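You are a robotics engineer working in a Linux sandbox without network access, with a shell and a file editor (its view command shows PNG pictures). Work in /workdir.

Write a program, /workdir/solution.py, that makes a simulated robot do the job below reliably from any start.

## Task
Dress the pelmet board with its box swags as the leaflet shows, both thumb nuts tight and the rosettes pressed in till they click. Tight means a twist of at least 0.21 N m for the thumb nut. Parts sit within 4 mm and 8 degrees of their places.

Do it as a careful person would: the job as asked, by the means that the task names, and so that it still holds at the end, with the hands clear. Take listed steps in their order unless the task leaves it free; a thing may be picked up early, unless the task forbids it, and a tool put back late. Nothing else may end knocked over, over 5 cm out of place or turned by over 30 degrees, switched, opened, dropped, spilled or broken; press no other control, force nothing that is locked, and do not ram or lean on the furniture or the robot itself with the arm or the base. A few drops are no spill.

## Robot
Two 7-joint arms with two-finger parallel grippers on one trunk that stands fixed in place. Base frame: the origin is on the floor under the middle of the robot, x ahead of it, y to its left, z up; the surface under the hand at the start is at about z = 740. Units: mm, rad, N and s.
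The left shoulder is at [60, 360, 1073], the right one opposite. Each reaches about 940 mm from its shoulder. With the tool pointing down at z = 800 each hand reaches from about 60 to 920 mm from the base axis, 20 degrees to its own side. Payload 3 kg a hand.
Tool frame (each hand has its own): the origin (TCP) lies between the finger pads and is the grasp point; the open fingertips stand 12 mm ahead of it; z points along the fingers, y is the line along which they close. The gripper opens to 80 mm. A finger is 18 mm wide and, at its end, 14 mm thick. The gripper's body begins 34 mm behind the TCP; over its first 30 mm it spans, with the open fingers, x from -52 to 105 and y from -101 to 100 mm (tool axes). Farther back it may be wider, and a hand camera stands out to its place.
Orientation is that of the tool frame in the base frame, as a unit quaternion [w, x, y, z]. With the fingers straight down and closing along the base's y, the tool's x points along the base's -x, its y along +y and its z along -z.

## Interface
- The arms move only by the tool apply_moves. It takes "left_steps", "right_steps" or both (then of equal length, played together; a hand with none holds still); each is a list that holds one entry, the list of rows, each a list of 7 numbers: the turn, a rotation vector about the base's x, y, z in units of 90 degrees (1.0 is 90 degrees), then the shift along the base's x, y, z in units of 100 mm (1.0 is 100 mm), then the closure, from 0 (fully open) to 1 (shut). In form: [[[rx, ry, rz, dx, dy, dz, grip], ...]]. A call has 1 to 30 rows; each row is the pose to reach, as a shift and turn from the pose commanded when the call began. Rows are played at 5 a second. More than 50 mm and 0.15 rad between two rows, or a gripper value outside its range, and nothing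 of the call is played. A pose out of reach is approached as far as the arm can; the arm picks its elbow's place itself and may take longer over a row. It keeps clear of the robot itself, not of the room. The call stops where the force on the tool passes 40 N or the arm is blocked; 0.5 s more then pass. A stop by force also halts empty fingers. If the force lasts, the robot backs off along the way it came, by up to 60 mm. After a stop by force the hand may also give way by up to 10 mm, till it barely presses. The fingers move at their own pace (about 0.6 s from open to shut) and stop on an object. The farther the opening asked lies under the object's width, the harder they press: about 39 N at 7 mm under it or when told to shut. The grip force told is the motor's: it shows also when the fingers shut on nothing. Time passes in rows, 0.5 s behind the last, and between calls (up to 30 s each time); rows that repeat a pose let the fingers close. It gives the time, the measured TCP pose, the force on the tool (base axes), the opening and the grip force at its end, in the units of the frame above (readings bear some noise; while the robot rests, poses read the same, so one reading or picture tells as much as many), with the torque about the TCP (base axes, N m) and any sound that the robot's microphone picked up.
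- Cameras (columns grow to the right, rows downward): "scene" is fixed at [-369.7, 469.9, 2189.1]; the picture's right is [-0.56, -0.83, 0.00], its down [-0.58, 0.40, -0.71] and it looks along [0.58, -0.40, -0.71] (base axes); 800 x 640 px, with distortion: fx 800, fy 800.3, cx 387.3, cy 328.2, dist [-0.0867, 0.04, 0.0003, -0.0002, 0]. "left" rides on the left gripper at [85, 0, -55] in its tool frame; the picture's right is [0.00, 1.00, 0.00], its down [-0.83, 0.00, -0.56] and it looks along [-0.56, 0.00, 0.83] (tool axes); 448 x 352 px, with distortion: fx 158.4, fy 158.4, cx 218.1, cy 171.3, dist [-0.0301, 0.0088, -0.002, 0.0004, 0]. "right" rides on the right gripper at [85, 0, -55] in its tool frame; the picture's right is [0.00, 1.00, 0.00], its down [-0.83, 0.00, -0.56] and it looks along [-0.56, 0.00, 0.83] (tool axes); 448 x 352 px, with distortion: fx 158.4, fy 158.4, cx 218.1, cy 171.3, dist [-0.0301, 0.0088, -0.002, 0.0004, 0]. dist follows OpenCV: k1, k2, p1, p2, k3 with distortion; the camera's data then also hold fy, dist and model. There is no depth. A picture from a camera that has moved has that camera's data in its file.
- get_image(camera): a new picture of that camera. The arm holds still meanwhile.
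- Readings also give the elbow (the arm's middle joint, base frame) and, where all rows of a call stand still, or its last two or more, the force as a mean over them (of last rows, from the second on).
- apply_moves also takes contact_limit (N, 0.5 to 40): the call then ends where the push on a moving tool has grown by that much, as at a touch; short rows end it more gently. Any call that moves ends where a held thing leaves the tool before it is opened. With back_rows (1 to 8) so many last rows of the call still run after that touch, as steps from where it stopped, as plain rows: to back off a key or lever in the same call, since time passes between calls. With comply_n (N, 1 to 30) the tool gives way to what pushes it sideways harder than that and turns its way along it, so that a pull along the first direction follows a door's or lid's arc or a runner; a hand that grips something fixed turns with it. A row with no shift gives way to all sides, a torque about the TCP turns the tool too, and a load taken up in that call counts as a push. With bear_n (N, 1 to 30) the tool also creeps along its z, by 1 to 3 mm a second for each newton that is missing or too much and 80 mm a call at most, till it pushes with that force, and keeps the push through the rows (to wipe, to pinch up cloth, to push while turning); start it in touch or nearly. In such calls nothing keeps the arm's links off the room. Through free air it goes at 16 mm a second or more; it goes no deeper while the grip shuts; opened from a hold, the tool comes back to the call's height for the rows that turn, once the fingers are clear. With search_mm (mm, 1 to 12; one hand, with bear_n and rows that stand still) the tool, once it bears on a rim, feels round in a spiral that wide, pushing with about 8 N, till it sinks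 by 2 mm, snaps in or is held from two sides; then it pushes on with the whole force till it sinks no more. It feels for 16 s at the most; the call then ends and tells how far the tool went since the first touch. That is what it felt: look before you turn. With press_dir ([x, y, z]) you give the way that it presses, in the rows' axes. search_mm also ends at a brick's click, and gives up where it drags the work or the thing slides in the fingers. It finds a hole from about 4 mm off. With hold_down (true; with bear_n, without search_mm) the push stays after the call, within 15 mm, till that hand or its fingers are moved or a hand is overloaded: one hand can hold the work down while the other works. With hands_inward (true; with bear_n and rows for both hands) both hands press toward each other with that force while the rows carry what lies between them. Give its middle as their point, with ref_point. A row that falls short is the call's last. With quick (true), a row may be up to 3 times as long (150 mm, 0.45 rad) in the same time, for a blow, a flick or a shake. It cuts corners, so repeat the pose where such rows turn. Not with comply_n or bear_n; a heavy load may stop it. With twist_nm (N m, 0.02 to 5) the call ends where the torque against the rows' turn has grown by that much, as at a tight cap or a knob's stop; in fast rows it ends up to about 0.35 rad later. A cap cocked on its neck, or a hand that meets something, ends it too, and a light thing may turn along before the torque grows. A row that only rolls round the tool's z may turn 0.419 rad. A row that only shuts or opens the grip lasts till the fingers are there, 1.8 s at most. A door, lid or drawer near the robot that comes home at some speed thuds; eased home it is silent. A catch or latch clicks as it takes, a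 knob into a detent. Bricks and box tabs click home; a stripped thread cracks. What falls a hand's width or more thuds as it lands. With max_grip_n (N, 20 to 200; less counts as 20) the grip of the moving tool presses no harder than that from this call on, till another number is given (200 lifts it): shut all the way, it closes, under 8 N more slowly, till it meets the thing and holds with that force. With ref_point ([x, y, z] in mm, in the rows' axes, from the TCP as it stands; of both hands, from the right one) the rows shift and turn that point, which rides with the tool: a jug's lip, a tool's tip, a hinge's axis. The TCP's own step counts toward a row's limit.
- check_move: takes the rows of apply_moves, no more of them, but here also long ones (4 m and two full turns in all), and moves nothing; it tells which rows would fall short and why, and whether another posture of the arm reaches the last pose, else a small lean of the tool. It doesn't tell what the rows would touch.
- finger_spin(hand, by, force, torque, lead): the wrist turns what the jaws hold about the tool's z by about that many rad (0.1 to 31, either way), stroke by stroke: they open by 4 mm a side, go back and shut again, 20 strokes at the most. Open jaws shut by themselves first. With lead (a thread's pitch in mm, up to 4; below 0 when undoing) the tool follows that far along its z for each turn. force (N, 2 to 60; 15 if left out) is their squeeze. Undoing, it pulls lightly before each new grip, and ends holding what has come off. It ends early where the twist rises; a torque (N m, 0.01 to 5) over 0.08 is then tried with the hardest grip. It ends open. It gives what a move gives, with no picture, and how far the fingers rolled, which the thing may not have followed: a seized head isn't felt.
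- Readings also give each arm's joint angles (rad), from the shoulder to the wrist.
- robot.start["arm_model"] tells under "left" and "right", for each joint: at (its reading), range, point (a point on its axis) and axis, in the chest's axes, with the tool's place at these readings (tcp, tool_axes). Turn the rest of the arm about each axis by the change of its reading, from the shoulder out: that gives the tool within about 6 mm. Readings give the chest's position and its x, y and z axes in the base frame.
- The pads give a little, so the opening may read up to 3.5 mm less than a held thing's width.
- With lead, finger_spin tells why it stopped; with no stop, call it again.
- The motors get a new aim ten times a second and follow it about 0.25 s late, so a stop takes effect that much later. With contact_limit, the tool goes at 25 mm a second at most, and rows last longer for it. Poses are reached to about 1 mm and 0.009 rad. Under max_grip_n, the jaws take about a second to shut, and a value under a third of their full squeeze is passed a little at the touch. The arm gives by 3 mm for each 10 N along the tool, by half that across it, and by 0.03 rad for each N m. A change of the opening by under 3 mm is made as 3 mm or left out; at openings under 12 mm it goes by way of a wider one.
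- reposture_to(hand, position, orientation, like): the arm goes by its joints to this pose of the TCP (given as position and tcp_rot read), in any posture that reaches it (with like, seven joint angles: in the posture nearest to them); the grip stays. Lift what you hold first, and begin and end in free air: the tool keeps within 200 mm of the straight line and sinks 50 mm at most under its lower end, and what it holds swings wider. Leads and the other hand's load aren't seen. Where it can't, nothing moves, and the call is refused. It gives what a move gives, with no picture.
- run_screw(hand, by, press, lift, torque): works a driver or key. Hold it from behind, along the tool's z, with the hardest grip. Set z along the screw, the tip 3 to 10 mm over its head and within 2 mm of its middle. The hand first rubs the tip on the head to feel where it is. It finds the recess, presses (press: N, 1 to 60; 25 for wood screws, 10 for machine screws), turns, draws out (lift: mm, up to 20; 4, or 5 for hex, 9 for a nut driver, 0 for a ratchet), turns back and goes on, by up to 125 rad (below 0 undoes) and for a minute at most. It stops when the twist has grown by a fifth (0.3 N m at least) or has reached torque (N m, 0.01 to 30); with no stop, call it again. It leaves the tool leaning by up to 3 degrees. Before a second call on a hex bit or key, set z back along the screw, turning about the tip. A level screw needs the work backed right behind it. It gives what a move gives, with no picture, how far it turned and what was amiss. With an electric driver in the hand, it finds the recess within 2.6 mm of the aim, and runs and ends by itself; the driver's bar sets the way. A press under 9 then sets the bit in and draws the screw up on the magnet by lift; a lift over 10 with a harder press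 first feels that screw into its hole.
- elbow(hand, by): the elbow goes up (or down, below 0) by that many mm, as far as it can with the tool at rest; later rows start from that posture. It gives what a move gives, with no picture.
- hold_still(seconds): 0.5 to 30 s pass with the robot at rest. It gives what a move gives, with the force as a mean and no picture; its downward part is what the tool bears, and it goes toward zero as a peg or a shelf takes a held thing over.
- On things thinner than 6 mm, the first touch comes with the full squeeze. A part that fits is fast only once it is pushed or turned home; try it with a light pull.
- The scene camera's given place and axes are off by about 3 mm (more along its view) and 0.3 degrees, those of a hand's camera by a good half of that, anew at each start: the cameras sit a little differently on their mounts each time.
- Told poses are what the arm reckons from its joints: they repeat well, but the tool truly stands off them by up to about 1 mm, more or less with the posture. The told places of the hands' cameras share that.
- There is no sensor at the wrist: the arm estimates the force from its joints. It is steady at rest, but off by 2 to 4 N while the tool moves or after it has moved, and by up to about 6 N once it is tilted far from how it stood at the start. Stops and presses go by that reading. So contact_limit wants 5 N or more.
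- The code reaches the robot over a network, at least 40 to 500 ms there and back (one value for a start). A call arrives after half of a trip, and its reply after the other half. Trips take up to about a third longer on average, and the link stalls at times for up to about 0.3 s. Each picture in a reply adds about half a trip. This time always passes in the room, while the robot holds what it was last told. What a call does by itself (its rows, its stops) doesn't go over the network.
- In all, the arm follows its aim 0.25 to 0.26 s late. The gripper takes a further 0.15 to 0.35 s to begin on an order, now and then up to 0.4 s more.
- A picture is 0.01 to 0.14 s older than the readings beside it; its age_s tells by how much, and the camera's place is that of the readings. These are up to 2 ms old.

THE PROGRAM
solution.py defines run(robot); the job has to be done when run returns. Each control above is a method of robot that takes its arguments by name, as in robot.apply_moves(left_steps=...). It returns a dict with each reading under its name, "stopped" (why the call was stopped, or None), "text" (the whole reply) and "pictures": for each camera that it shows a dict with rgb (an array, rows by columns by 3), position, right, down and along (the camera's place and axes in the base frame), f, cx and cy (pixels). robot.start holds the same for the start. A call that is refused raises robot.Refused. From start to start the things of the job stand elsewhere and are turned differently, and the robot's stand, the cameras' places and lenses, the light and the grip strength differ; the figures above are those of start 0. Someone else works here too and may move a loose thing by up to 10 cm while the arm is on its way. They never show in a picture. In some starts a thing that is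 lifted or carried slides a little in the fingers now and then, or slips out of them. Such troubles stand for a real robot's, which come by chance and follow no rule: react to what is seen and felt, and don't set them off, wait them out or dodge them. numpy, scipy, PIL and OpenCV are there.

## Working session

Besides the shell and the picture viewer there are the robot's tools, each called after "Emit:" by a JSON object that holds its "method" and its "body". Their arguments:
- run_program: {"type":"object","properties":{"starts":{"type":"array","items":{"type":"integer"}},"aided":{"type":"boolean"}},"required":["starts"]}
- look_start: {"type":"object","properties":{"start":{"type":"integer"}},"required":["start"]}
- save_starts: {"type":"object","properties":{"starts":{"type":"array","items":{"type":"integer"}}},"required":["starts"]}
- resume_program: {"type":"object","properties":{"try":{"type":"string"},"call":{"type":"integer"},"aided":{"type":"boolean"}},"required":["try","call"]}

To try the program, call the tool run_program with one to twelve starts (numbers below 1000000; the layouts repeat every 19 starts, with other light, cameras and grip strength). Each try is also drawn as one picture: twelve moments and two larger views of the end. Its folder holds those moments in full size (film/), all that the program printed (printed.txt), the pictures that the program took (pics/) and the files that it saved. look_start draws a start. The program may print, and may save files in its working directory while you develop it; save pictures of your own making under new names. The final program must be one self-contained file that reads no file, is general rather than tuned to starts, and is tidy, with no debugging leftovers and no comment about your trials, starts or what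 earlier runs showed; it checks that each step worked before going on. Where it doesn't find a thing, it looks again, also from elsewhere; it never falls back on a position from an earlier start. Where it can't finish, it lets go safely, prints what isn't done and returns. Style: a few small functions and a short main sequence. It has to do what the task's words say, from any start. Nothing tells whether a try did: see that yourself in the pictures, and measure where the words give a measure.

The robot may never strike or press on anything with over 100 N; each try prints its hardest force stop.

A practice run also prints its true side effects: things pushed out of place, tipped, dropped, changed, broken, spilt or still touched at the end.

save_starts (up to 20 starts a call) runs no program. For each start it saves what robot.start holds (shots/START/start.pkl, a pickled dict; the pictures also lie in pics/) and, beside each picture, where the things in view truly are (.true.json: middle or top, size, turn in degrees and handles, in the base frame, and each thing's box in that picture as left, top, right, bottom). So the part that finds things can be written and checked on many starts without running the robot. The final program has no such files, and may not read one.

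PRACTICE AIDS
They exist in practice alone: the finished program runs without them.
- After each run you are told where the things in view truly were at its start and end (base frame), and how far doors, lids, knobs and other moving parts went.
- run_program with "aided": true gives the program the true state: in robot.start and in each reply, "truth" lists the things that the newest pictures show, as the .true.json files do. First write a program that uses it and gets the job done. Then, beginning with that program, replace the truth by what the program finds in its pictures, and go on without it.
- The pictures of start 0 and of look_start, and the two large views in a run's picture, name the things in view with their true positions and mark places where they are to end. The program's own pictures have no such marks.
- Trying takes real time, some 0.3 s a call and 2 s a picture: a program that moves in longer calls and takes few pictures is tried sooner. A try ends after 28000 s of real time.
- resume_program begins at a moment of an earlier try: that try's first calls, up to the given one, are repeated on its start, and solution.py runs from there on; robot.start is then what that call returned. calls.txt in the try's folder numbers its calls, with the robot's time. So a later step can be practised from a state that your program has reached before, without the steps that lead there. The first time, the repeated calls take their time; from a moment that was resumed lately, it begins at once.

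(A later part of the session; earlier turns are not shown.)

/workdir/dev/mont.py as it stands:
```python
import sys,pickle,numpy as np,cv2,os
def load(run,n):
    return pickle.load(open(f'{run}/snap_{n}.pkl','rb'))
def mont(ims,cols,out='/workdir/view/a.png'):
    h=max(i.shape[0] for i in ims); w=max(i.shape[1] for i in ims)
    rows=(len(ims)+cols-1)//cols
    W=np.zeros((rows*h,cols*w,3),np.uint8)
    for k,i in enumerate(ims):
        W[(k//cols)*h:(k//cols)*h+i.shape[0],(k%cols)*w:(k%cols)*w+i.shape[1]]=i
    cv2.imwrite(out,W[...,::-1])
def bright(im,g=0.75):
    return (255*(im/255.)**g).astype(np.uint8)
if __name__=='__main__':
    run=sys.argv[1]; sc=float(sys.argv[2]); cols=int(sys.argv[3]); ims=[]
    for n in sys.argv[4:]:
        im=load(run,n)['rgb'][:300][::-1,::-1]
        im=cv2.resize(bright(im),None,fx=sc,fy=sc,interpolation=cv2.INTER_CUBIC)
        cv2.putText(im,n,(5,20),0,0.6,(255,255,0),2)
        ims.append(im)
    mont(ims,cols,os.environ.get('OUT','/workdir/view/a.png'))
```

```bash
cd /workdir && cat src/p3.py src/p4.py
```

```text
# ---------------------------------------------------------------- arms

DOWN = np.diag([-1.0, 1.0, -1.0, 1.0])    # fingers down, closing along y, the camera nearest the robot
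SAFE_Z = LEDGE_Z + 110                    # from here up, hand and load clear everything on the bench
EASY_REACH = 700


class Trouble(Exception):
    """A step did not work."""


class Arm:
    """One arm with its gripper and camera."""

    def __init__(self, robot, name):
        self.robot, self.name, self.side = robot, name, 1 if name == 'left' else -1
        start = robot.start
        self.shoulder = start['chest position'] + np.dot(start['arm_model'][name]['point'][0], start['chest axes'])
        self.closure = 0.0
        self.eye_errors = []
        self.sounds = ''
        self.read(start)
        self.picture = start['pictures'][name]
        self.mount = inv(camera_pose(self.picture)) @ self.tool

    def read(self, reply):
        self.reply, self.opening = reply, reply[self.name + '_opening']
        self.tool = pose(*reply[self.name + '_position'])
        self.tool[:3, :3] = Rotation.from_quat(np.roll(reply[self.name + '_tcp_rot'], -1)).as_matrix()
        self.sounds += str(reply.get('heard') or '')

    def call(self, control, **arguments):
        self.read(getattr(self.robot, control)(**arguments))
        return self.reply.get('stopped')

    def stretch(self, goal):
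        """How far the wrist has to be from the shoulder for this pose of the tool."""
        wrist = goal[:3, 3] - 207 * goal[:3, 2] - self.shoulder
        along = wrist @ goal[:3, 2]
        return np.hypot(norm(wrist - along * goal[:3, 2]) - 88, along)

    def view(self):
        """The last picture. The open pads in it show how the camera really sits."""
        if self.opening > 79.5:
            pads = fit(View(self.picture), OPEN_PADS, self.tool @ pose(*self.eye_error()), SHIFTED)
            if pads.shares.min() > 0.55:
                self.eye_errors.append((inv(self.tool) @ pads.pose)[:3, 3])
        return View(self.picture, -self.tool[:3, :3] @ self.eye_error())

    def eye_error(self):
        return np.median(self.eye_errors, axis=0) if self.eye_errors else np.zeros(3)

    def look(self):
        self.picture = self.robot.get_image(camera=self.name)['pictures'][self.name]
        self.tool = camera_pose(self.picture) @ self.mount
        return self.view()

    def shift(self, shift=(0, 0, 0), turn=(0, 0, 0), rows=1, **options):
        """One straight move from the commanded pose; returns why it was stopped, if it was."""
        whole = np.r_[np.divide(turn, 90), np.divide(shift, 100)]
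        path = [(whole * min(row / rows, 1)).tolist() + [self.closure] for row in range(1, rows + 2)]
        return self.call('apply_moves', **{self.name + '_steps': [path]}, **options)

    def move(self, goal, stride=40, **options):
        shift, turn = gap(self.tool, goal)
        rows = int(max(norm(shift) / stride, norm(turn) / 7)) + 1
        legs = rows // 29 + 1
        for _ in range(legs):
            if self.shift(shift / legs, turn / legs, rows // legs + (legs > 1), **options):
                raise Trouble(f'the {self.name} hand met something')
        if distance(self.tool, goal) > 6:
            raise Trouble(f'the {self.name} hand cannot reach')

    def creep(self, goal):
        """A slow move close to things, which ends at a touch."""
        self.move(goal, stride=5, contact_limit=10)

    def settle(self, goal, lever=30):
        """Takes out the last half millimetre, also for points a lever's length from the fingers."""
        for _ in range(10):
            shift, turn = gap(self.tool, goal)
            if norm(shift[:2]) + lever * abs(np.radians(turn[2])) < 0.45:
                return
            self.shift(shift / 2, turn / 2)

    def sink(self, depth, force=7):
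        """Goes down till it touches."""
        return self.shift((0, 0, -depth), rows=min(round(depth), 29), contact_limit=force)

    def travel(self, goal):
        """Goes up, across and down. A half turn goes the way that keeps the camera on the arm's own side."""
        self.rise()
        over = raised(goal, max(SAFE_Z - goal[2, 3], 0))
        if norm(gap(self.tool, over)[1]) > 135:
            self.move(self.tool @ pose(yaw=self.side * (90 if self.camera_is_near() else -90)))
        self.move(over)
        if goal[2, 3] < SAFE_Z:
            self.move(goal, stride=30)

    def camera_is_near(self):
        return self.tool[:2, 0] @ (self.tool[:2, 3] - self.shoulder[:2]) < 0

    def rise(self):
        if self.tool[2, 3] < SAFE_Z - 5:
            self.move(raised(self.tool, SAFE_Z - self.tool[2, 3]))

    def park(self):
        goal = pose(*self.shoulder + (340, 200 * self.side, 110)) @ DOWN
        if distance(self.tool, goal) > 10:
            self.travel(goal)

    def open(self, opening=80):
        closure = max(1 - opening / 80, 0.0)
        if closure != self.closure:
            self.closure = closure
            self.shift()


# ---------------------------------------------------------------- the bench

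TRIES = 4
FRONT_X = -125        # the strip is gripped with its holes this far before the pegs
NUT_ROW_X = -195      # nuts that lie in its way wait this far before the pegs
THREAD_LEAD, THREAD_RUN = 1.25, 7.3
TIGHT = 0.4           # N m
SLIDES = (0, 0, 0), (0, 0, 6), (0, 0, -6), (5, 0, 0), (-5, 0, 0), (0, 5, 0), (0, 0, 12), (0, 0, -12)
TABLE_LOOKOUTS = (-130, 0), (-130, 110), (-130, -110), (-60, 0)


def rack_lookouts(*sides):
    return [(x, side * y) for x, y in ((-60, 400), (-130, 330), (-40, 520)) for side in sides]


class Bench:
    """Both arms, the board's pose and the search for parts."""

    def __init__(self, robot):
        self.arms = [Arm(robot, 'right'), Arm(robot, 'left')]
        self.board = None

    def local(self, T):
        return (inv(self.board) @ T)[:3, 3]

    def choose(self, grips, *places):
        """The first of the (arm, grip) pairs that reaches all places easily. The other arm makes way."""
        arm, grip = min(grips, key=lambda pair: max(EASY_REACH, *(pair[0].stretch(T @ pair[1]) for T in places)))
        for other in self.arms:
            if other is not arm:
                other.park()
        return arm, grip

    def look_from(self, place):
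        nearest_first = sorted(self.arms, key=lambda arm: arm.stretch(place @ DOWN))
        arm, _ = self.choose([(arm, DOWN) for arm in nearest_first], place)
        arm.open()
        arm.travel(place @ DOWN)
        return arm.look()

    def first_views(self):
        yield from [arm.view() for arm in self.arms]
        for yaw in (0, -45, 45, -90, 90):
            yield self.look_from(pose(yaw=yaw) @ pose(520, 0, SAFE_Z + 140))

    def find_board(self):
        """Finds the long red strip from afar, then the row of pegs behind it."""
        level = pose(z=LEDGE_Z + STRIP.rest)
        for view in self.first_views():
            strip = search(view, STRIP.shape[:1], level, (-200, 900), (-900, 900), np.arange(-90, 90, 3), cell=5)[0]
            if strip.shares[0] < 0.7:
                continue
            near = raised(strip.pose, LEDGE_Z - strip.pose[2, 3])
            if near[:2, 0] @ near[:2, 3] < 0:
                near = near @ pose(-26, yaw=180)
            for x in (30, -30):
                view = self.look_from(near @ pose(x, 0, 130))
                pegs = search(view, peg_shape(PEG_YS), near, (-40, 260), (-160, 160), np.arange(-30, 31))[0]
                if pegs.shares.mean() > 0.7:
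                    self.board = pegs.pose
                    return
        raise Trouble('the board is not to be seen')

    def find(self, kind, lookouts, count=1):
        """Poses of the stored parts of a kind; looks from one place after another till it sees enough."""
        for x, y in lookouts:
            view = self.look_from(self.board @ pose(x, y, 150 if abs(y) > 250 else 110))
            ys = (y - 300, y + 300) if abs(y) < 250 else (np.sign(y) * 250, np.sign(y) * 700)
            yaws = [0] if kind is NUT else np.arange(-40, 41, 2 if kind is STRIP else 5)
            fits = search(view, kind.shape, raised(self.board, kind.rest), (-300, 150), ys, yaws)
            found = [part.pose for part in fits if is_a(kind, view, part)]
            if len(found) >= count:
                return found[:count]
        raise Trouble(f'no {kind.name} is to be seen')


def is_a(kind, view, part):
    """Whether a fit is good, and better than one of the part that looks much the same."""
    if kind is TAIL or kind is BELL:
        rival = fit(view, (BELL if kind is TAIL else TAIL).shape, part.pose, LYING)
        if rival.shares[0] > part.shares[0]:
            return False
    return part.shares[0] > 0.5 and (kind is NUT or kind is STRIP or part.shares[1:].mean() > 0.45)


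def home_in(arm, kind, part, stand):
    """Looks at a part from close by (stand: the tool's pose in its frame) till it is seen to lie still."""
    arm.travel(part @ stand)
    for _ in range(TRIES):
        view = arm.look()
        close = fit(view, kind.shape, part, LYING)
        if not is_a(kind, view, close):
            break
        if distance(close.pose, part) < 4:
            return close.pose
        part = close.pose
        arm.creep(part @ stand)
    raise Trouble(f'the {kind.name} is not where it was')


def check_placed(arm, kind, seat):
    """Rises from a part that it has let go, and sees whether that sits in its place."""
    arm.move(raised(arm.tool, 45), stride=15)
    placed = fit(arm.look(), kind.shape, seat, SEATED)
    if placed.shares[0] < 0.4 or distance(placed.pose, seat) > 3:
        raise Trouble(f'the {kind.name} does not sit in its place')


class Load:
    """A part in the fingers. If it is still held when the with block ends, it is put back."""

    def __init__(self, arm, kind, part, grip, way_out=(0, 0, 0)):
        self.arm, self.kind, self.shapes = arm, kind, [kind.shape]
        self.origin, self.way_out, self.held = part, part @ pose(*way_out), inv(grip)
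        self.width = np.ptp(carry(self.held, kind.shape[0].points)[:, 1])
        self.holding = False

    def __enter__(self):
        arm, grasp = self.arm, self.goal(self.origin)
        arm.open(self.width + 16)
        if self.kind is ROSETTE:
            arm.creep(raised(grasp, 6))
            arm.sink(12, force=5)
            self.shapes.append(rosette_shape(0.6))
        else:
            arm.creep(grasp)
        self.held[::2, 3] = (inv(arm.tool) @ self.origin)[::2, 3]
        arm.open(0)
        if not self.in_fingers():
            self.release()
            raise Trouble(f'the fingers missed the {self.kind.name}')
        self.holding = True
        arm.shift((0, 0, 18), rows=4)
        arm.move(raised(self.goal(self.way_out), 25), stride=20)
        return self

    def __exit__(self, *_):
        if self.holding and self.in_fingers():
            self.arm.travel(raised(self.goal(self.way_out), 25))
            self.set_down(self.origin)

    def in_fingers(self):
        return max(self.width - 8, 4) < self.arm.opening < self.width + 2

    def goal(self, place):
        """The tool's pose that brings the part to a place."""
        return place @ inv(self.held)

    def release(self):
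        self.holding = False
        self.arm.open(self.width + 9)

    def set_down(self, place):
        self.arm.move(raised(self.goal(place), 16), stride=10, contact_limit=10)
        self.arm.sink(20)
        self.release()
        self.arm.move(raised(self.arm.tool, 30), stride=15)

    def measure(self, view):
        """Sees how the part lies in the fingers now."""
        tool, fits = self.arm.tool, []
        shapes = [[o._replace(points=carry(self.held, o.points)) for o in shape] for shape in self.shapes]
        for x, z, pitch in SLIDES if self.in_fingers() else ():
            fits += [fit(view, shape, tool @ pose(x, 0, z, pitch=pitch), HELD) for shape in shapes]
            best = max(fits, key=lambda found: found.shares.sum())
            if best.shares[0] > 0.5 and best.shares[1:].max() > 0.5:
                self.held = inv(tool) @ best.pose @ self.held
                return
        raise Trouble(f'the {self.kind.name} is no longer as it was gripped')

    def height_over(self, seat, span):
        """Of the higher one of two points a span to either side of the origin."""
        return carry(inv(seat) @ self.arm.tool @ self.held, box([0], (-span, span)))[:, 2].max()

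    def put_on(self, seat, locate, stand_off, engage, span=0):
        """Measures part and seat from a stand-off and lowers the part, which engages that far over its seat."""
        arm = self.arm
        arm.travel(self.goal(seat @ pose(*stand_off)))
        for _ in range(TRIES):
            view = arm.look()
            self.measure(view)
            seat = locate(view)
            arm.move(raised(self.goal(seat), engage + 8), stride=10, contact_limit=10)
            arm.move(raised(self.goal(seat), engage + 3), stride=3)
            arm.settle(raised(self.goal(seat), engage + 3), 4 + 1.5 * span)
            if self.lower(seat, engage, span):
                return seat
            arm.move(raised(self.goal(seat), engage + 12), stride=5)
            arm.move(self.goal(seat @ pose(*stand_off)), stride=15)
        raise Trouble(f'the {self.kind.name} does not go on')

    def lower(self, seat, engage, span):
        """A long way down is checked after the first few millimetres too. Returns whether it went on."""
        for level in (engage - 7, -3) if engage > 15 else (-3,):
            self.arm.sink(self.height_over(seat, 0) - level)
            if span:
                self.measure(self.arm.look())
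            if self.height_over(seat, span) > max(level, 0) + 3:
                return False
        return True


# ---------------------------------------------------------------- the steps

def plate_grips(bench, kind):
    """Across the plate's depth, beside the stud that stands behind a swag; or leaning, for a long reach."""
    middle = kind.shape[0].points[:, 0].mean()
    aside = 24 if kind is SWAG else 0
    grips = [(arm, pose(middle, aside * arm.side, 5, yaw=-90 * arm.side) @ DOWN) for arm in bench.arms]
    if kind is BELL:
        grips += [(arm, pose(middle + 4, 0, 6, yaw=180, pitch=-25) @ DOWN) for arm in bench.arms]
    return grips


def hang(bench, kind, y, lookouts):
    """Takes a swag, tail or bell off its rack and hangs it on the two pegs around y."""
    def locate(view):
        pegs = fit(view, peg_shape([peg for peg in PEG_YS if abs(peg - y) < 40]), bench.board, FIXED)
        return (pegs.pose if pegs.shares.max() > 0.6 else bench.board) @ pose(0, y, PLATE_SEAT)

    part, = bench.find(kind, lookouts)
    seat = bench.board @ pose(0, y, PLATE_SEAT)
    arm, grip = bench.choose(plate_grips(bench, kind), part, seat)
    part = home_in(arm, kind, part, raised(grip, 45))
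    with Load(arm, kind, part, grip, way_out=(-6 if kind is SWAG else -55, 0, 0)) as load:
        seat = load.put_on(seat, locate, stand_off=(-42, 0, 26), engage=11, span=18)
        load.release()
    check_placed(arm, kind, seat)


def grip_nut(bench, nut, *places):
    """Comes close to a nut, and picks the grip whose fingers find bare table beside it."""
    def clutter(yaw):
        prints = box(np.arange(-12, 13, 3), np.r_[-40:-20:3, 22:42:3], [-5])
        return np.mean(view.tint(carry(nut @ pose(yaw=yaw), prints)[None], 'brown') ** 3) + abs(yaw) / 2000

    arm, grip = bench.choose([(arm, pose(z=2.3) @ DOWN) for arm in bench.arms], nut, *places)
    nut = home_in(arm, NUT, nut, raised(grip, 45))
    view = arm.view()
    nut = bench.board @ pose(*bench.local(nut), yaw=min(range(-45, 46, 15), key=clutter))
    arm.move(nut @ raised(grip, 45))
    return Load(arm, NUT, nut, grip)


def clear_nuts(bench, strip_y):
    """Moves the nuts out of the way of the strip, and of the hand that draws and grips it."""
    for _ in range(TRIES):
        nuts = bench.find(NUT, TABLE_LOOKOUTS, 2)
        spots = [bench.local(nut) for nut in nuts]
        blocking = [i for i, (x, y, _) in enumerate(spots) if x > NUT_ROW_X + 12 or abs(y - strip_y) < 100]
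        if not blocking:
            return
        here, other = spots[blocking[0]], spots[1 - blocking[0]]
        free = [np.array([NUT_ROW_X, strip_y + y, NUT.rest]) for y in (125, -125, 190, -190)]
        spot = min(free, key=lambda spot: norm(spot - here) + 1000 * (norm(spot - other) < 60))
        place = bench.board @ pose(*spot)
        with grip_nut(bench, nuts[blocking[0]], place) as load:
            load.arm.move(raised(load.goal(place), 25), stride=25)
            load.set_down(place)
    raise Trouble('the nuts stay in the way of the strip')


def draw_forward(bench, strip):
    """Hooks the open fingers behind the strip and draws it along its battens."""
    arm, hook = bench.choose([(arm, pose(13, 0, 9.4, pitch=-35) @ DOWN) for arm in bench.arms], strip)
    arm.open()
    strip = home_in(arm, STRIP, strip, pose(-60, 0, 110) @ hook)
    arm.move(strip @ pose(-25, 0, 20) @ hook, stride=20)
    arm.creep(strip @ pose(3, 0, 12) @ hook)
    arm.creep(strip @ pose(9) @ hook)
    end = bench.board @ pose(FRONT_X, bench.local(strip)[1], STRIP.rest)
    try:
        arm.move(end @ pose(4) @ hook, stride=4, contact_limit=20)
    finally:
        arm.move(arm.tool @ inv(hook) @ pose(3, 0, 20) @ hook, stride=10)
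        arm.move(end @ pose(-10, 0, 50) @ hook)


def free_strip(bench):
    """Brings the strip so far from the board that the hand can grip it under the hung parts."""
    for _ in range(TRIES):
        strip, = bench.find(STRIP, TABLE_LOOKOUTS)
        clear_nuts(bench, bench.local(strip)[1])
        if bench.local(strip)[0] < FRONT_X + 3 and abs(heading(inv(bench.board) @ strip)) < 2.5:
            return strip
        draw_forward(bench, strip)
    raise Trouble('the strip does not come forward')


def strip_grip(bench):
    """Across the strip, off its middle so that the hand passes beside the bell."""
    grips = [(arm, pose(-13, 60 * arm.side, 3.4, yaw=-90 * arm.side) @ DOWN) for arm in bench.arms]
    return bench.choose(grips, bench.board @ pose(STUD_X, 0, STRIP_SEAT))


def survey(bench):
    """Finds the board, and measures it as the hand that will lay the strip on its studs sees it."""
    bench.find_board()
    arm, grip = strip_grip(bench)
    arm.travel(bench.board @ pose(-10, 0, 70) @ grip)
    pegs = fit(arm.look(), peg_shape(PEG_YS), bench.board, FIXED[:5] + (0.5,))
    if np.sum(pegs.shares > 0.7) < 4:
        raise Trouble('the pegs are not to be seen')
    bench.board = pegs.pose


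def lay_strip(bench):
    strip = free_strip(bench)
    seat = bench.board @ pose(STUD_X, 0, STRIP_SEAT)
    arm, grip = strip_grip(bench)
    strip = home_in(arm, STRIP, strip, pose(-12, 0, 40) @ grip)
    with Load(arm, STRIP, strip, grip, way_out=(-15, 0, 0)) as load:
        load.put_on(seat, lambda view: seat, stand_off=(-20, 0, 42), engage=26, span=STUD_Y)
        load.release()
    check_placed(arm, STRIP, seat)


def see_strip(bench, view):
    """The pose of the strip on its studs."""
    strip = fit(view, strip_shape(stud=13.5), bench.board @ pose(STUD_X, 0, STRIP_SEAT), FIXED[:5] + (0.3,))
    if strip.shares[0] < 0.4:
        raise Trouble('the strip is not to be seen on the board')
    return strip.pose


def tighten(arm, seat):
    """Spins the nut down, stroke by stroke, till the wrist feels it tight."""
    for _ in range(6):
        stopped = arm.call('finger_spin', hand=arm.name, by=31, lead=THREAD_LEAD, torque=TIGHT, force=15)
        arm.closure = 1 - arm.opening / 80
        if stopped:
            return 'torque' in stopped
        arm.move(pose(*seat[:2, 3], arm.tool[2, 3], yaw=heading(arm.tool) + 180) @ DOWN)
    return False


def fit_nut(bench, side):
    start = pose(0, side * STUD_Y, NUT_SEAT + THREAD_RUN)
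    seat = bench.board @ pose(STUD_X, 0, STRIP_SEAT) @ start
    nut, = bench.find(NUT, TABLE_LOOKOUTS)
    with grip_nut(bench, nut, seat) as load:
        seat = load.put_on(seat, lambda view: see_strip(bench, view) @ start, stand_off=(0, 0, 28), engage=6)
        load.holding = False
    tight = tighten(load.arm, seat)
    check_placed(load.arm, NUT, raised(seat, -THREAD_RUN))
    if not tight:
        raise Trouble('the thumb nut does not get tight')


def press_home(arm):
    """Presses down by small steps till it clicks, then eases off. Returns whether it clicked."""
    free, depth = arm.reply[arm.name + '_force'][2], 0.0
    while 'snap' not in arm.sounds and depth < 16 and arm.reply[arm.name + '_force'][2] - free < 30:
        depth += 1.2
        if arm.shift((0, 0, -1.2)):
            break
    arm.shift((0, 0, depth), rows=3)
    return 'snap' in arm.sounds


def fit_rosette(bench, side):
    socket = pose(SOCKET_X, side * SOCKET_Y, ROSETTE_SEAT)
    seat = bench.board @ pose(STUD_X, 0, STRIP_SEAT) @ socket
    part, = bench.find(ROSETTE, rack_lookouts(-1, 1))
    grips = [(arm, pose(1.8, 0, -2.8, pitch=lean) @ pose(z=12) @ DOWN) for lean in (0, -6) for arm in bench.arms]
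    arm, grip = bench.choose(grips, part, seat)
    part = home_in(arm, ROSETTE, part, raised(grip, 50))
    with Load(arm, ROSETTE, part, grip) as load:
        arm.sounds = ''
        seat = load.put_on(seat, lambda view: see_strip(bench, view) @ socket, stand_off=(-10, -30 * side, 40), engage=10)
        clicked = press_home(arm)
        load.release()
    check_placed(arm, ROSETTE, seat)
    if not clicked:
        raise Trouble('the rosette does not click in')


def attempt(step, bench, *arguments):
    """Does a step, and begins it anew where it goes wrong."""
    for tries_left in reversed(range(TRIES)):
        try:
            return step(bench, *arguments)
        except Trouble as trouble:
            print(f'{trouble}; {tries_left} more tries')
            if not tries_left:
                raise


STEPS = [('finding the board', survey),
         ('drawing the strip forward', free_strip),
         ('the left swag', hang, SWAG, SWAG_Y, rack_lookouts(1) + rack_lookouts(-1)),
         ('the right swag', hang, SWAG, -SWAG_Y, rack_lookouts(-1) + rack_lookouts(1)),
         ('the bell', hang, BELL, 0, rack_lookouts(1, -1)),
         ('the left tail', hang, TAIL, TAIL_Y, rack_lookouts(1)),
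         ('the right tail', hang, TAIL, -TAIL_Y, rack_lookouts(-1)),
         ('the cover strip', lay_strip),
         ('the right thumb nut', fit_nut, -1),
         ('the left thumb nut', fit_nut, 1),
         ('the left rosette', fit_rosette, 1),
         ('the right rosette', fit_rosette, -1)]


def run(robot):
    bench = Bench(robot)
    for number, (_, step, *arguments) in enumerate(STEPS):
        try:
            attempt(step, bench, *arguments)
        except (Trouble, robot.Refused) as trouble:
            print(f'Gave up: {trouble}. Not done:', ', '.join(name for name, *_ in STEPS[number:]))
            break
    for arm in bench.arms:
        arm.park()
```

```bash
cd /workdir && cat dev/log.py dev/vt.py; cat runs/031_start15/printed.txt
```

```text
# ================= development logging (not part of the final program) =================
import pickle, sys
np.set_printoptions(suppress=True, precision=2, linewidth=200)
_S = {'n': 0, 'bench': None, 'calls': 0, 'truth': {}}
def _six(T): return np.r_[T[:3, 3], Rotation.from_matrix(T[:3, :3]).as_rotvec(degrees=True)]
def _loc(T):
    b = _S['bench']
    return _six(T if b is None or b.board is None else inv(b.board) @ T)
_call, _view, _fit, _attempt, _binit, _search = Arm.call, Arm.view, fit, attempt, Bench.__init__, search
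def _Bench(self, robot):
    _binit(self, robot); _S['bench'] = self; _truth(self.arms[0], robot.start)
Bench.__init__ = _Bench
def call(self, control, **a):
    r = _call(self, control, **a); _S['calls'] += 1
    l = self.reply; who = sys._getframe(2).f_code.co_name
    if r or l.get('heard') or control == 'finger_spin' or who in ('sink', 'open', 'press_home'):
        print(f"  c{_S['calls']} t{l['clock']:.0f} {self.name[0]} {who}/{control[:6]}", _loc(self.tool @ DOWN), 'F', l[self.name + '_force'], 'o', self.opening, l.get('heard') or '', (r or '')[:110], l.get('fingers rolled') or '')
    return r
def _truth(self, l):
    for t in l.get('truth', []):
        old = _S['truth'].setdefault(t['name'], [])
        c = np.r_[t['centre'], t['yaw'], t['tilt']]
        if not any(norm(o[:3] - c[:3]) < 1.5 and abs(o[4] - c[4]) < 1.5 for o in old):
            old.append(c)
            if _S['calls'] > 1: print('      TRUTH', t['name'], c, 'tool', self.tool[:3, 3])
Arm.call = call
def look(self):
    l = self.robot.get_image(camera=self.name); _S['calls'] += 1
    self.picture = l['pictures'][self.name]; old = self.tool
    self.tool = camera_pose(self.picture) @ self.mount
    if distance(old, self.tool) > 0.4: print('      drift', _six(inv(old) @ self.tool))
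    self.truth = l.get('truth'); _truth(self, l)
    return self.view()
Arm.look = look
def view(self):
    v = _view(self); _S['n'] += 1; v.n = _S['n']
    pickle.dump(dict(pic=self.picture, tool=self.tool, err=self.eye_error(), hand=self.name, opening=self.opening, board=_S['bench'].board, truth=getattr(self, 'truth', None)), open(f'v{v.n:03d}.pkl', 'wb'))
    return v
Arm.view = view
def fit(view, shape, guess, slack):
    f = _fit(view, shape, guess, slack); who = sys._getframe(1).f_code.co_name
    if who == '<listcomp>': who = 'measure'
    if who not in ('search', 'view', 'is_a'):
        print(f"  c{_S['calls']} v{view.n} {who}", 'at', _loc(f.pose) if who != 'measure' else '', 'moved', _six(inv(guess) @ f.pose), f.shares)
        _S.setdefault('fits', []).append((view.n, who, [tuple(o) for o in shape], guess, slack, f.pose)); pickle.dump(_S['fits'], open('fits.pkl', 'wb'))
    return f
def search(view, shape, *a, **k):
    r = _search(view, shape, *a, **k)
    print(f"  c{_S['calls']} v{view.n} search", ' | '.join(f'{_loc(f.pose)[[0, 1, 5]].round(1)} {f.shares.round(1)}' for f in r[:3]))
    return r
def attempt(step, bench, *a):
    print('==', step.__name__, [getattr(x, 'name', x) for x in a[:2]], 'call', _S['calls'])
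    r = _attempt(step, bench, *a)
    if step is survey: print('   board', _six(bench.board), 'eye', [arm.eye_error() for arm in bench.arms])
    return r
import sys,pickle,glob,numpy as np,cv2
np.set_printoptions(suppress=True,precision=2,linewidth=170)
sys.path.insert(0,'/workdir/dev')
from mont import mont,load,bright
src=''.join(open(f'/workdir/src/{n}.py').read() for n in ('p1','p1b','p2','p2b') if glob.glob(f'/workdir/src/{n}.py'))
exec(src)
def tcp(state,h):
    T=pose(*state[h+'_position']); q=state[h+'_tcp_rot']; T[:3,:3]=Rotation.from_quat([*q[1:],q[0]]).as_matrix(); return T
def six(T): return np.r_[T[:3,3],Rotation.from_matrix(T[:3,:3]).as_rotvec(degrees=True)]
def overlay(view,items,sc=3,crop=True,pad=25,lab='',chan=None,size=None):
    im=(np.clip(view.rgb/1.7,0,1)**0.8*255).astype(np.uint8)
    if chan is not None:
        c=view.rgb@np.array(COLOURS[chan]); im=np.repeat(np.clip(128+c*200,0,255).astype(np.uint8)[...,None],3,2)
    pts=[]
    for shape,T in items:
        for o in shape:
            p,n,off,c=edges(view,o,T,2.5); px=view.project(carry(T,p)); pts.append(np.c_[px,(c>0.03)&(abs(off)<1)])
    pts=np.vstack(pts)
    x0,y0,x1,y1=0,0,448,300
    if crop and len(pts):
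        x0,y0=np.maximum(pts[:,:2].min(0)-pad,0).astype(int); x1,y1=np.minimum(pts[:,:2].max(0)+pad,(448,300)).astype(int)
    if size: sc=min(size[0]/(x1-x0),size[1]/(y1-y0))
    im=cv2.resize(im[y0:y1,x0:x1],None,fx=sc,fy=sc,interpolation=cv2.INTER_CUBIC)
    for u,v,ok in pts:
        cv2.circle(im,(int(round(((u-x0+.5)*sc-.5)*16)),int(round(((v-y0+.5)*sc-.5)*16))),18,(0,255,0) if ok else (0,160,255),-1,cv2.LINE_AA,4)
    im=im[::-1,::-1].copy(); cv2.putText(im,lab,(4,14),0,0.45,(255,255,0),1)
    return im
def start(n): return pickle.load(open(f'/workdir/shots/{n}/start.pkl','rb'))
_sh={}
def eye(n,h):
    if (n,h) not in _sh:
        s=start(n); T0=tcp(s,h); T,_=fit([View(s['pictures'][h])],OPEN_PADS,T0,(3,3,3,.01,.01,.01)); _sh[n,h]=-(inv(T0)@T)[:3,3]
    return _sh[n,h]
def snap(run,name,h='right'):
    p=load(glob.glob(f'/workdir/runs/{run}_*')[0],name); n=int(glob.glob(f'/workdir/runs/{run}_*')[0].split('start')[1])
    T=tcp(p['state'],h)
    assert norm(np.array(p['position'])-carry(T,(85,0,-55)))<3,(name,h)
    v=View(p,T[:3,:3]@eye(n,h)); v.tool=T; v.state=p['state']; return v
from scipy.optimize import least_squares
def calib(make,x0,cases,sig,iters=6,slack=(3,3,3,1,1,2)):
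    """joint fit of shape parameters and one pose per case; cases = [(views, guess)] or (views,guess,slack)"""
    x=np.r_[x0,np.zeros(6*len(cases))].astype(float); m=len(x0)
    for it in range(iters):
        span=[4,3,3,2.5,2.5,2.5,2.5,2.5][it]; obs=[]
        for ci,c in enumerate(cases):
            T=c[1]@twist(x[m+6*ci:m+6*ci+6])
            for v in c[0]:
                for k,o in enumerate(make(x[:m])):
                    p,n,off,con=edges(v,o,T,span); ok=con>0.03
                    if not ok.any(): continue
                    # barycentric weights on the outline's points
                    P=o.points; W=np.zeros((ok.sum(),len(P))); hull=cv2.convexHull(v.project(carry(T,P)).astype(np.float32),returnPoints=False)[:,0]
                    A=P[hull];B=P[np.roll(hull,-1)]
                    for j,q in enumerate(p[ok]):
                        t=np.clip(((q-A)*(B-A)).sum(1)/((B-A)**2).sum(1),0,1); e=norm(A+t[:,None]*(B-A)-q,axis=1).argmin()
                        W[j,hull[e]]+=1-t[e]; W[j,np.roll(hull,-1)[e]]+=t[e]
                    obs.append((ci,v,k,W,n[ok],v.project(carry(T,p[ok]))+n[ok]*off[ok,None]))
        def res(x):
            sh=make(x[:m]); Ts=[c[1]@twist(x[m+6*i:m+6*i+6]) for i,c in enumerate(cases)]
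            r=[((v.project(carry(Ts[ci],W@sh[k].points))-q)*n).sum(1) for ci,v,k,W,n,q in obs]
            r=np.concatenate(r); r=np.sign(r)*np.sqrt(np.log1p((r/0.5)**2))*0.5
            return np.r_[r,(x[:m]-x0)/sig,np.concatenate([x[m+6*i:m+6*i+6]/np.array(c[2] if len(c)>2 else slack) for i,c in enumerate(cases)])]
        x=least_squares(res,x,max_nfev=8).x
    return x[:m],[c[1]@twist(x[m+6*i:m+6*i+6]) for i,c in enumerate(cases)]
NS=[0,1,2,3,4,5,6,7,8,9,10,12]
def cal(n,name,shift=True):
    h='left' if name[0]=='L' else 'right'
    p=load(f'/workdir/runs/029_start{n}',name); T=tcp(p['state'],h)
    v=View(p,T[:3,:3]@eye(n,h) if shift else 0.0); v.tool=T; v.state=p['state']; v.n=n; v.h=h; return v
def eye2(n,h):
    """median pad offset over several calibration pictures"""
    if ('m',n,h) not in _sh:
        o=[]
        for name in (('L_racks','L_swag','L_tail','L_swagpegs','L_bell','L_park') if h=='left' else ('R_board','R_table','R_nut0','R_tail','R_swag','R_racks','R_roshigh')):
            v=cal(n,name,False); T,sh=fit([v],OPEN_PADS,v.tool@pose(*-eye(n,h)),(3,3,3,.01,.01,.01)); o.append(-(inv(v.tool)@T)[:3,3])
        _sh['m',n,h]=np.median(o,0)
    return _sh['m',n,h]
def cal2(n,name):
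    v=cal(n,name,False); v.eye=v.eye+v.tool[:3,:3]@eye2(n,v.h); return v
def allv(*names): return [cal2(n,name) for n in NS for name in names]
== survey [] call 0
  c0 v1 search [ 370.3 -579.8  -46.6] [1.] | [ 341.6 -607.   -46.6] [0.9] | [ 390.9 -560.7  -46.7] [0.9]
      drift [-0.08 -0.82 -0.28 -0.01 -0.17 -0.05]
      TRUTH pelmet leaflet [ 650. -862.  973. -135.    0.] tool [ 390.76 -602.02 1054.38]
  c3 v3 search [ 414.  -627.2  -45.1] [1. 1. 1. 1. 1. 1. 1. 1. 1. 1.] | [ 439.7 -601.5  -45.1] [0.5 1.  0.  0.2 0.8 0.3 1.  0.7 0.2 1. ] | [ 388.5 -652.6  -45.1] [1.  0.1 0.1 0.2 0.3 0.6 0.4 1.  1.  0.3]
  c6 v4 survey at [ 0.87  0.03 -0.4  -0.01  0.   -0.05] moved [ 0.87  0.03 -0.4  -0.01  0.   -0.05] [1.   1.   1.   1.   0.96 1.   0.79 0.   1.   0.  ]
   board [ 414.68 -627.79  924.2    -0.     -0.    -45.16] eye [array([-0.87, -0.22, -2.89]), array([ 1.27, -1.87, -0.28])]
== free_strip [] call 6
      drift [-0.24 -0.14 -0.3   0.06 -0.1  -0.02]
  c10 v5 search [-65.4   4.9  -1.6] [1.  0.2 1.  0.4 0.4] | [-64.3  42.2  -1.5] [0.8 0.  0.2 0.1 0.1] | [-66.4 -33.3  -1.6] [0.8 0.1 0.  0.  0.2]
      drift [-0.18 -0.22 -0.3  -0.04 -0.06 -0.01]
  c13 v6 search [-169.6   38.7    0. ] [1. 1.] | [-172.6  -71.     0. ] [1.  0.8] | [-92.5 144.    0. ] [0.2 0.4]
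      drift [-0.09 -0.33 -0.36 -0.02 -0.1   0.07]
      TRUTH thumb nut [ 276. -520.  747. -146.    0.] tool [ 322.92 -480.2   800.16]
  c16 v7 home_in at [-169.68   37.91 -171.03    0.     -0.      0.  ] moved [-0.07 -0.84  0.01 -0.   -0.    0.  ] [0.18 0.25]
the thumb nut is not where it was; 3 more tries
      drift [ 0.09 -0.37 -0.42 -0.03 -0.05  0.1 ]
  c20 v8 search [-65.5   5.3  -1.5] [1.  0.7 1.  0.1 0.4] | [-64.7  38.3  -1.5] [0.8 0.  0.5 0.1 0. ] | [-66.7 -32.1  -1.6] [0.8 0.  0.  0.1 0.2]
  c23 v9 search [-173.   -71.3    0. ] [1. 1.] | [-175.7  -22.7    0. ] [1. 1.] | [ -7.3 287.5   0. ] [0.5 0.6]
      drift [ 0.14 -0.54 -0.28  0.02 -0.06  0.05]
  c26 v10 home_in at [-171.29  -70.99 -170.85    0.      0.     -0.11] moved [ 1.74  0.31  0.1   0.    0.   -0.13] [0.95 1.  ]
  c28 t45 r open/apply_ [-171.4   -70.54 -123.5    -0.04    0.11  -44.84] F [-1.8, -1.6, -1.9] o 45.0   
  c30 t49 r open/apply_ [-171.12  -70.82 -168.5    -0.04    0.11  -45.25] F [0.6, -0.7, -1.9] o 27.3   
  c32 t52 r move/apply_ [-171.26  -70.82 -143.     -0.04    0.11  -44.68] F [0.5, -1.7, -1.6] o 0.0  stopped in row 2 (right hand): the held thing left the tool; the commanded pose is now the measured one 
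the right hand met something; 2 more tries
  c33 t54 r open/apply_ [-171.19  -70.89 -143.     -0.04    0.11  -44.68] F [0.6, -2.0, -1.6] o 80.0   
      drift [-0.03 -0.43 -0.21  0.03 -0.08  0.08]
      TRUTH thumb nut [ 242. -560.  747. -111.    0.] tool [ 323.11 -535.92 1034.8 ]
  c37 v12 search [-65.6   5.6  -1.6] [1.  0.4 1.  0.3 0.4] | [-64.6  41.9  -1.6] [0.8 0.  0.2 0.1 0. ] | [-66.7 -33.1  -1.6] [0.8 0.  0.  0.  0.2]
      drift [-0.03  0.13 -0.72  0.   -0.09  0.09]
  c40 v13 search [-171.6  -75.7    0. ] [1. 1.] | [-175.2  -22.2    0.1] [1. 1.] | [-100.4 -146.4    0. ] [0.2 0.4]
      drift [-0.03 -0.39 -0.38 -0.03 -0.03  0.01]
  c43 v14 home_in at [-169.62  -75.13 -170.94    0.      0.      0.  ] moved [ 1.95  0.59  0.01  0.    0.   -0.03] [0.95 1.  ]
  c45 t72 r open/apply_ [-169.76  -75.13 -123.8    -0.09    0.21  -29.64] F [-2.1, -0.9, -0.9] o 45.0   
  c47 t76 r open/apply_ [-169.55  -75.06 -168.3     0.07   -0.47  -30.05] F [-2.3, -1.4, -1.4] o 28.7   
  c52 t87 r sink/apply_ [-195.17 -118.83 -168.4     0.11    0.04    0.24] F [-0.8, -1.7, 0.5] o 28.7  stopped in row 20 (right hand): the force on the tool changed by as much as was asked; the commanded pose now  
  c53 t88 r open/apply_ [-195.17 -118.83 -168.4     0.11    0.04    0.24] F [-0.8, -2.1, -0.4] o 38.7   
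  c55 t91 r open/apply_ [-194.74 -118.69 -139.      0.11    0.04    0.24] F [-0.1, -2.4, -0.9] o 80.0   
the right hand cannot reach; 1 more tries
the right hand cannot reach; 0 more tries
Gave up: the right hand cannot reach. Not done: drawing the strip forward, the left swag, the right swag, the bell, the left tail, the right tail, the cover strip, the right thumb nut, the left thumb nut, the left rosette, the right rosette
Traceback (most recent call last):
  File "solution.py", line 784, in run
    arm.park()
    ~~~~~~~~^^
  File "solution.py", line 364, in park
    self.travel(goal)
    ~~~~~~~~~~~^^^^^^
  File "solution.py", line 346, in travel
    self.rise()
    ~~~~~~~~~^^
  File "solution.py", line 359, in rise
    self.move(raised(self.tool, SAFE_Z - self.tool[2, 3]))
    ~~~~~~~~~^^^^^^^^^^^^^^^^^^^^^^^^^^^^^^^^^^^^^^^^^^^^^
  File "solution.py", line 326, in move
    raise Trouble(f'the {self.name} hand cannot reach')
<run_path>.Trouble: the right hand cannot reach
```

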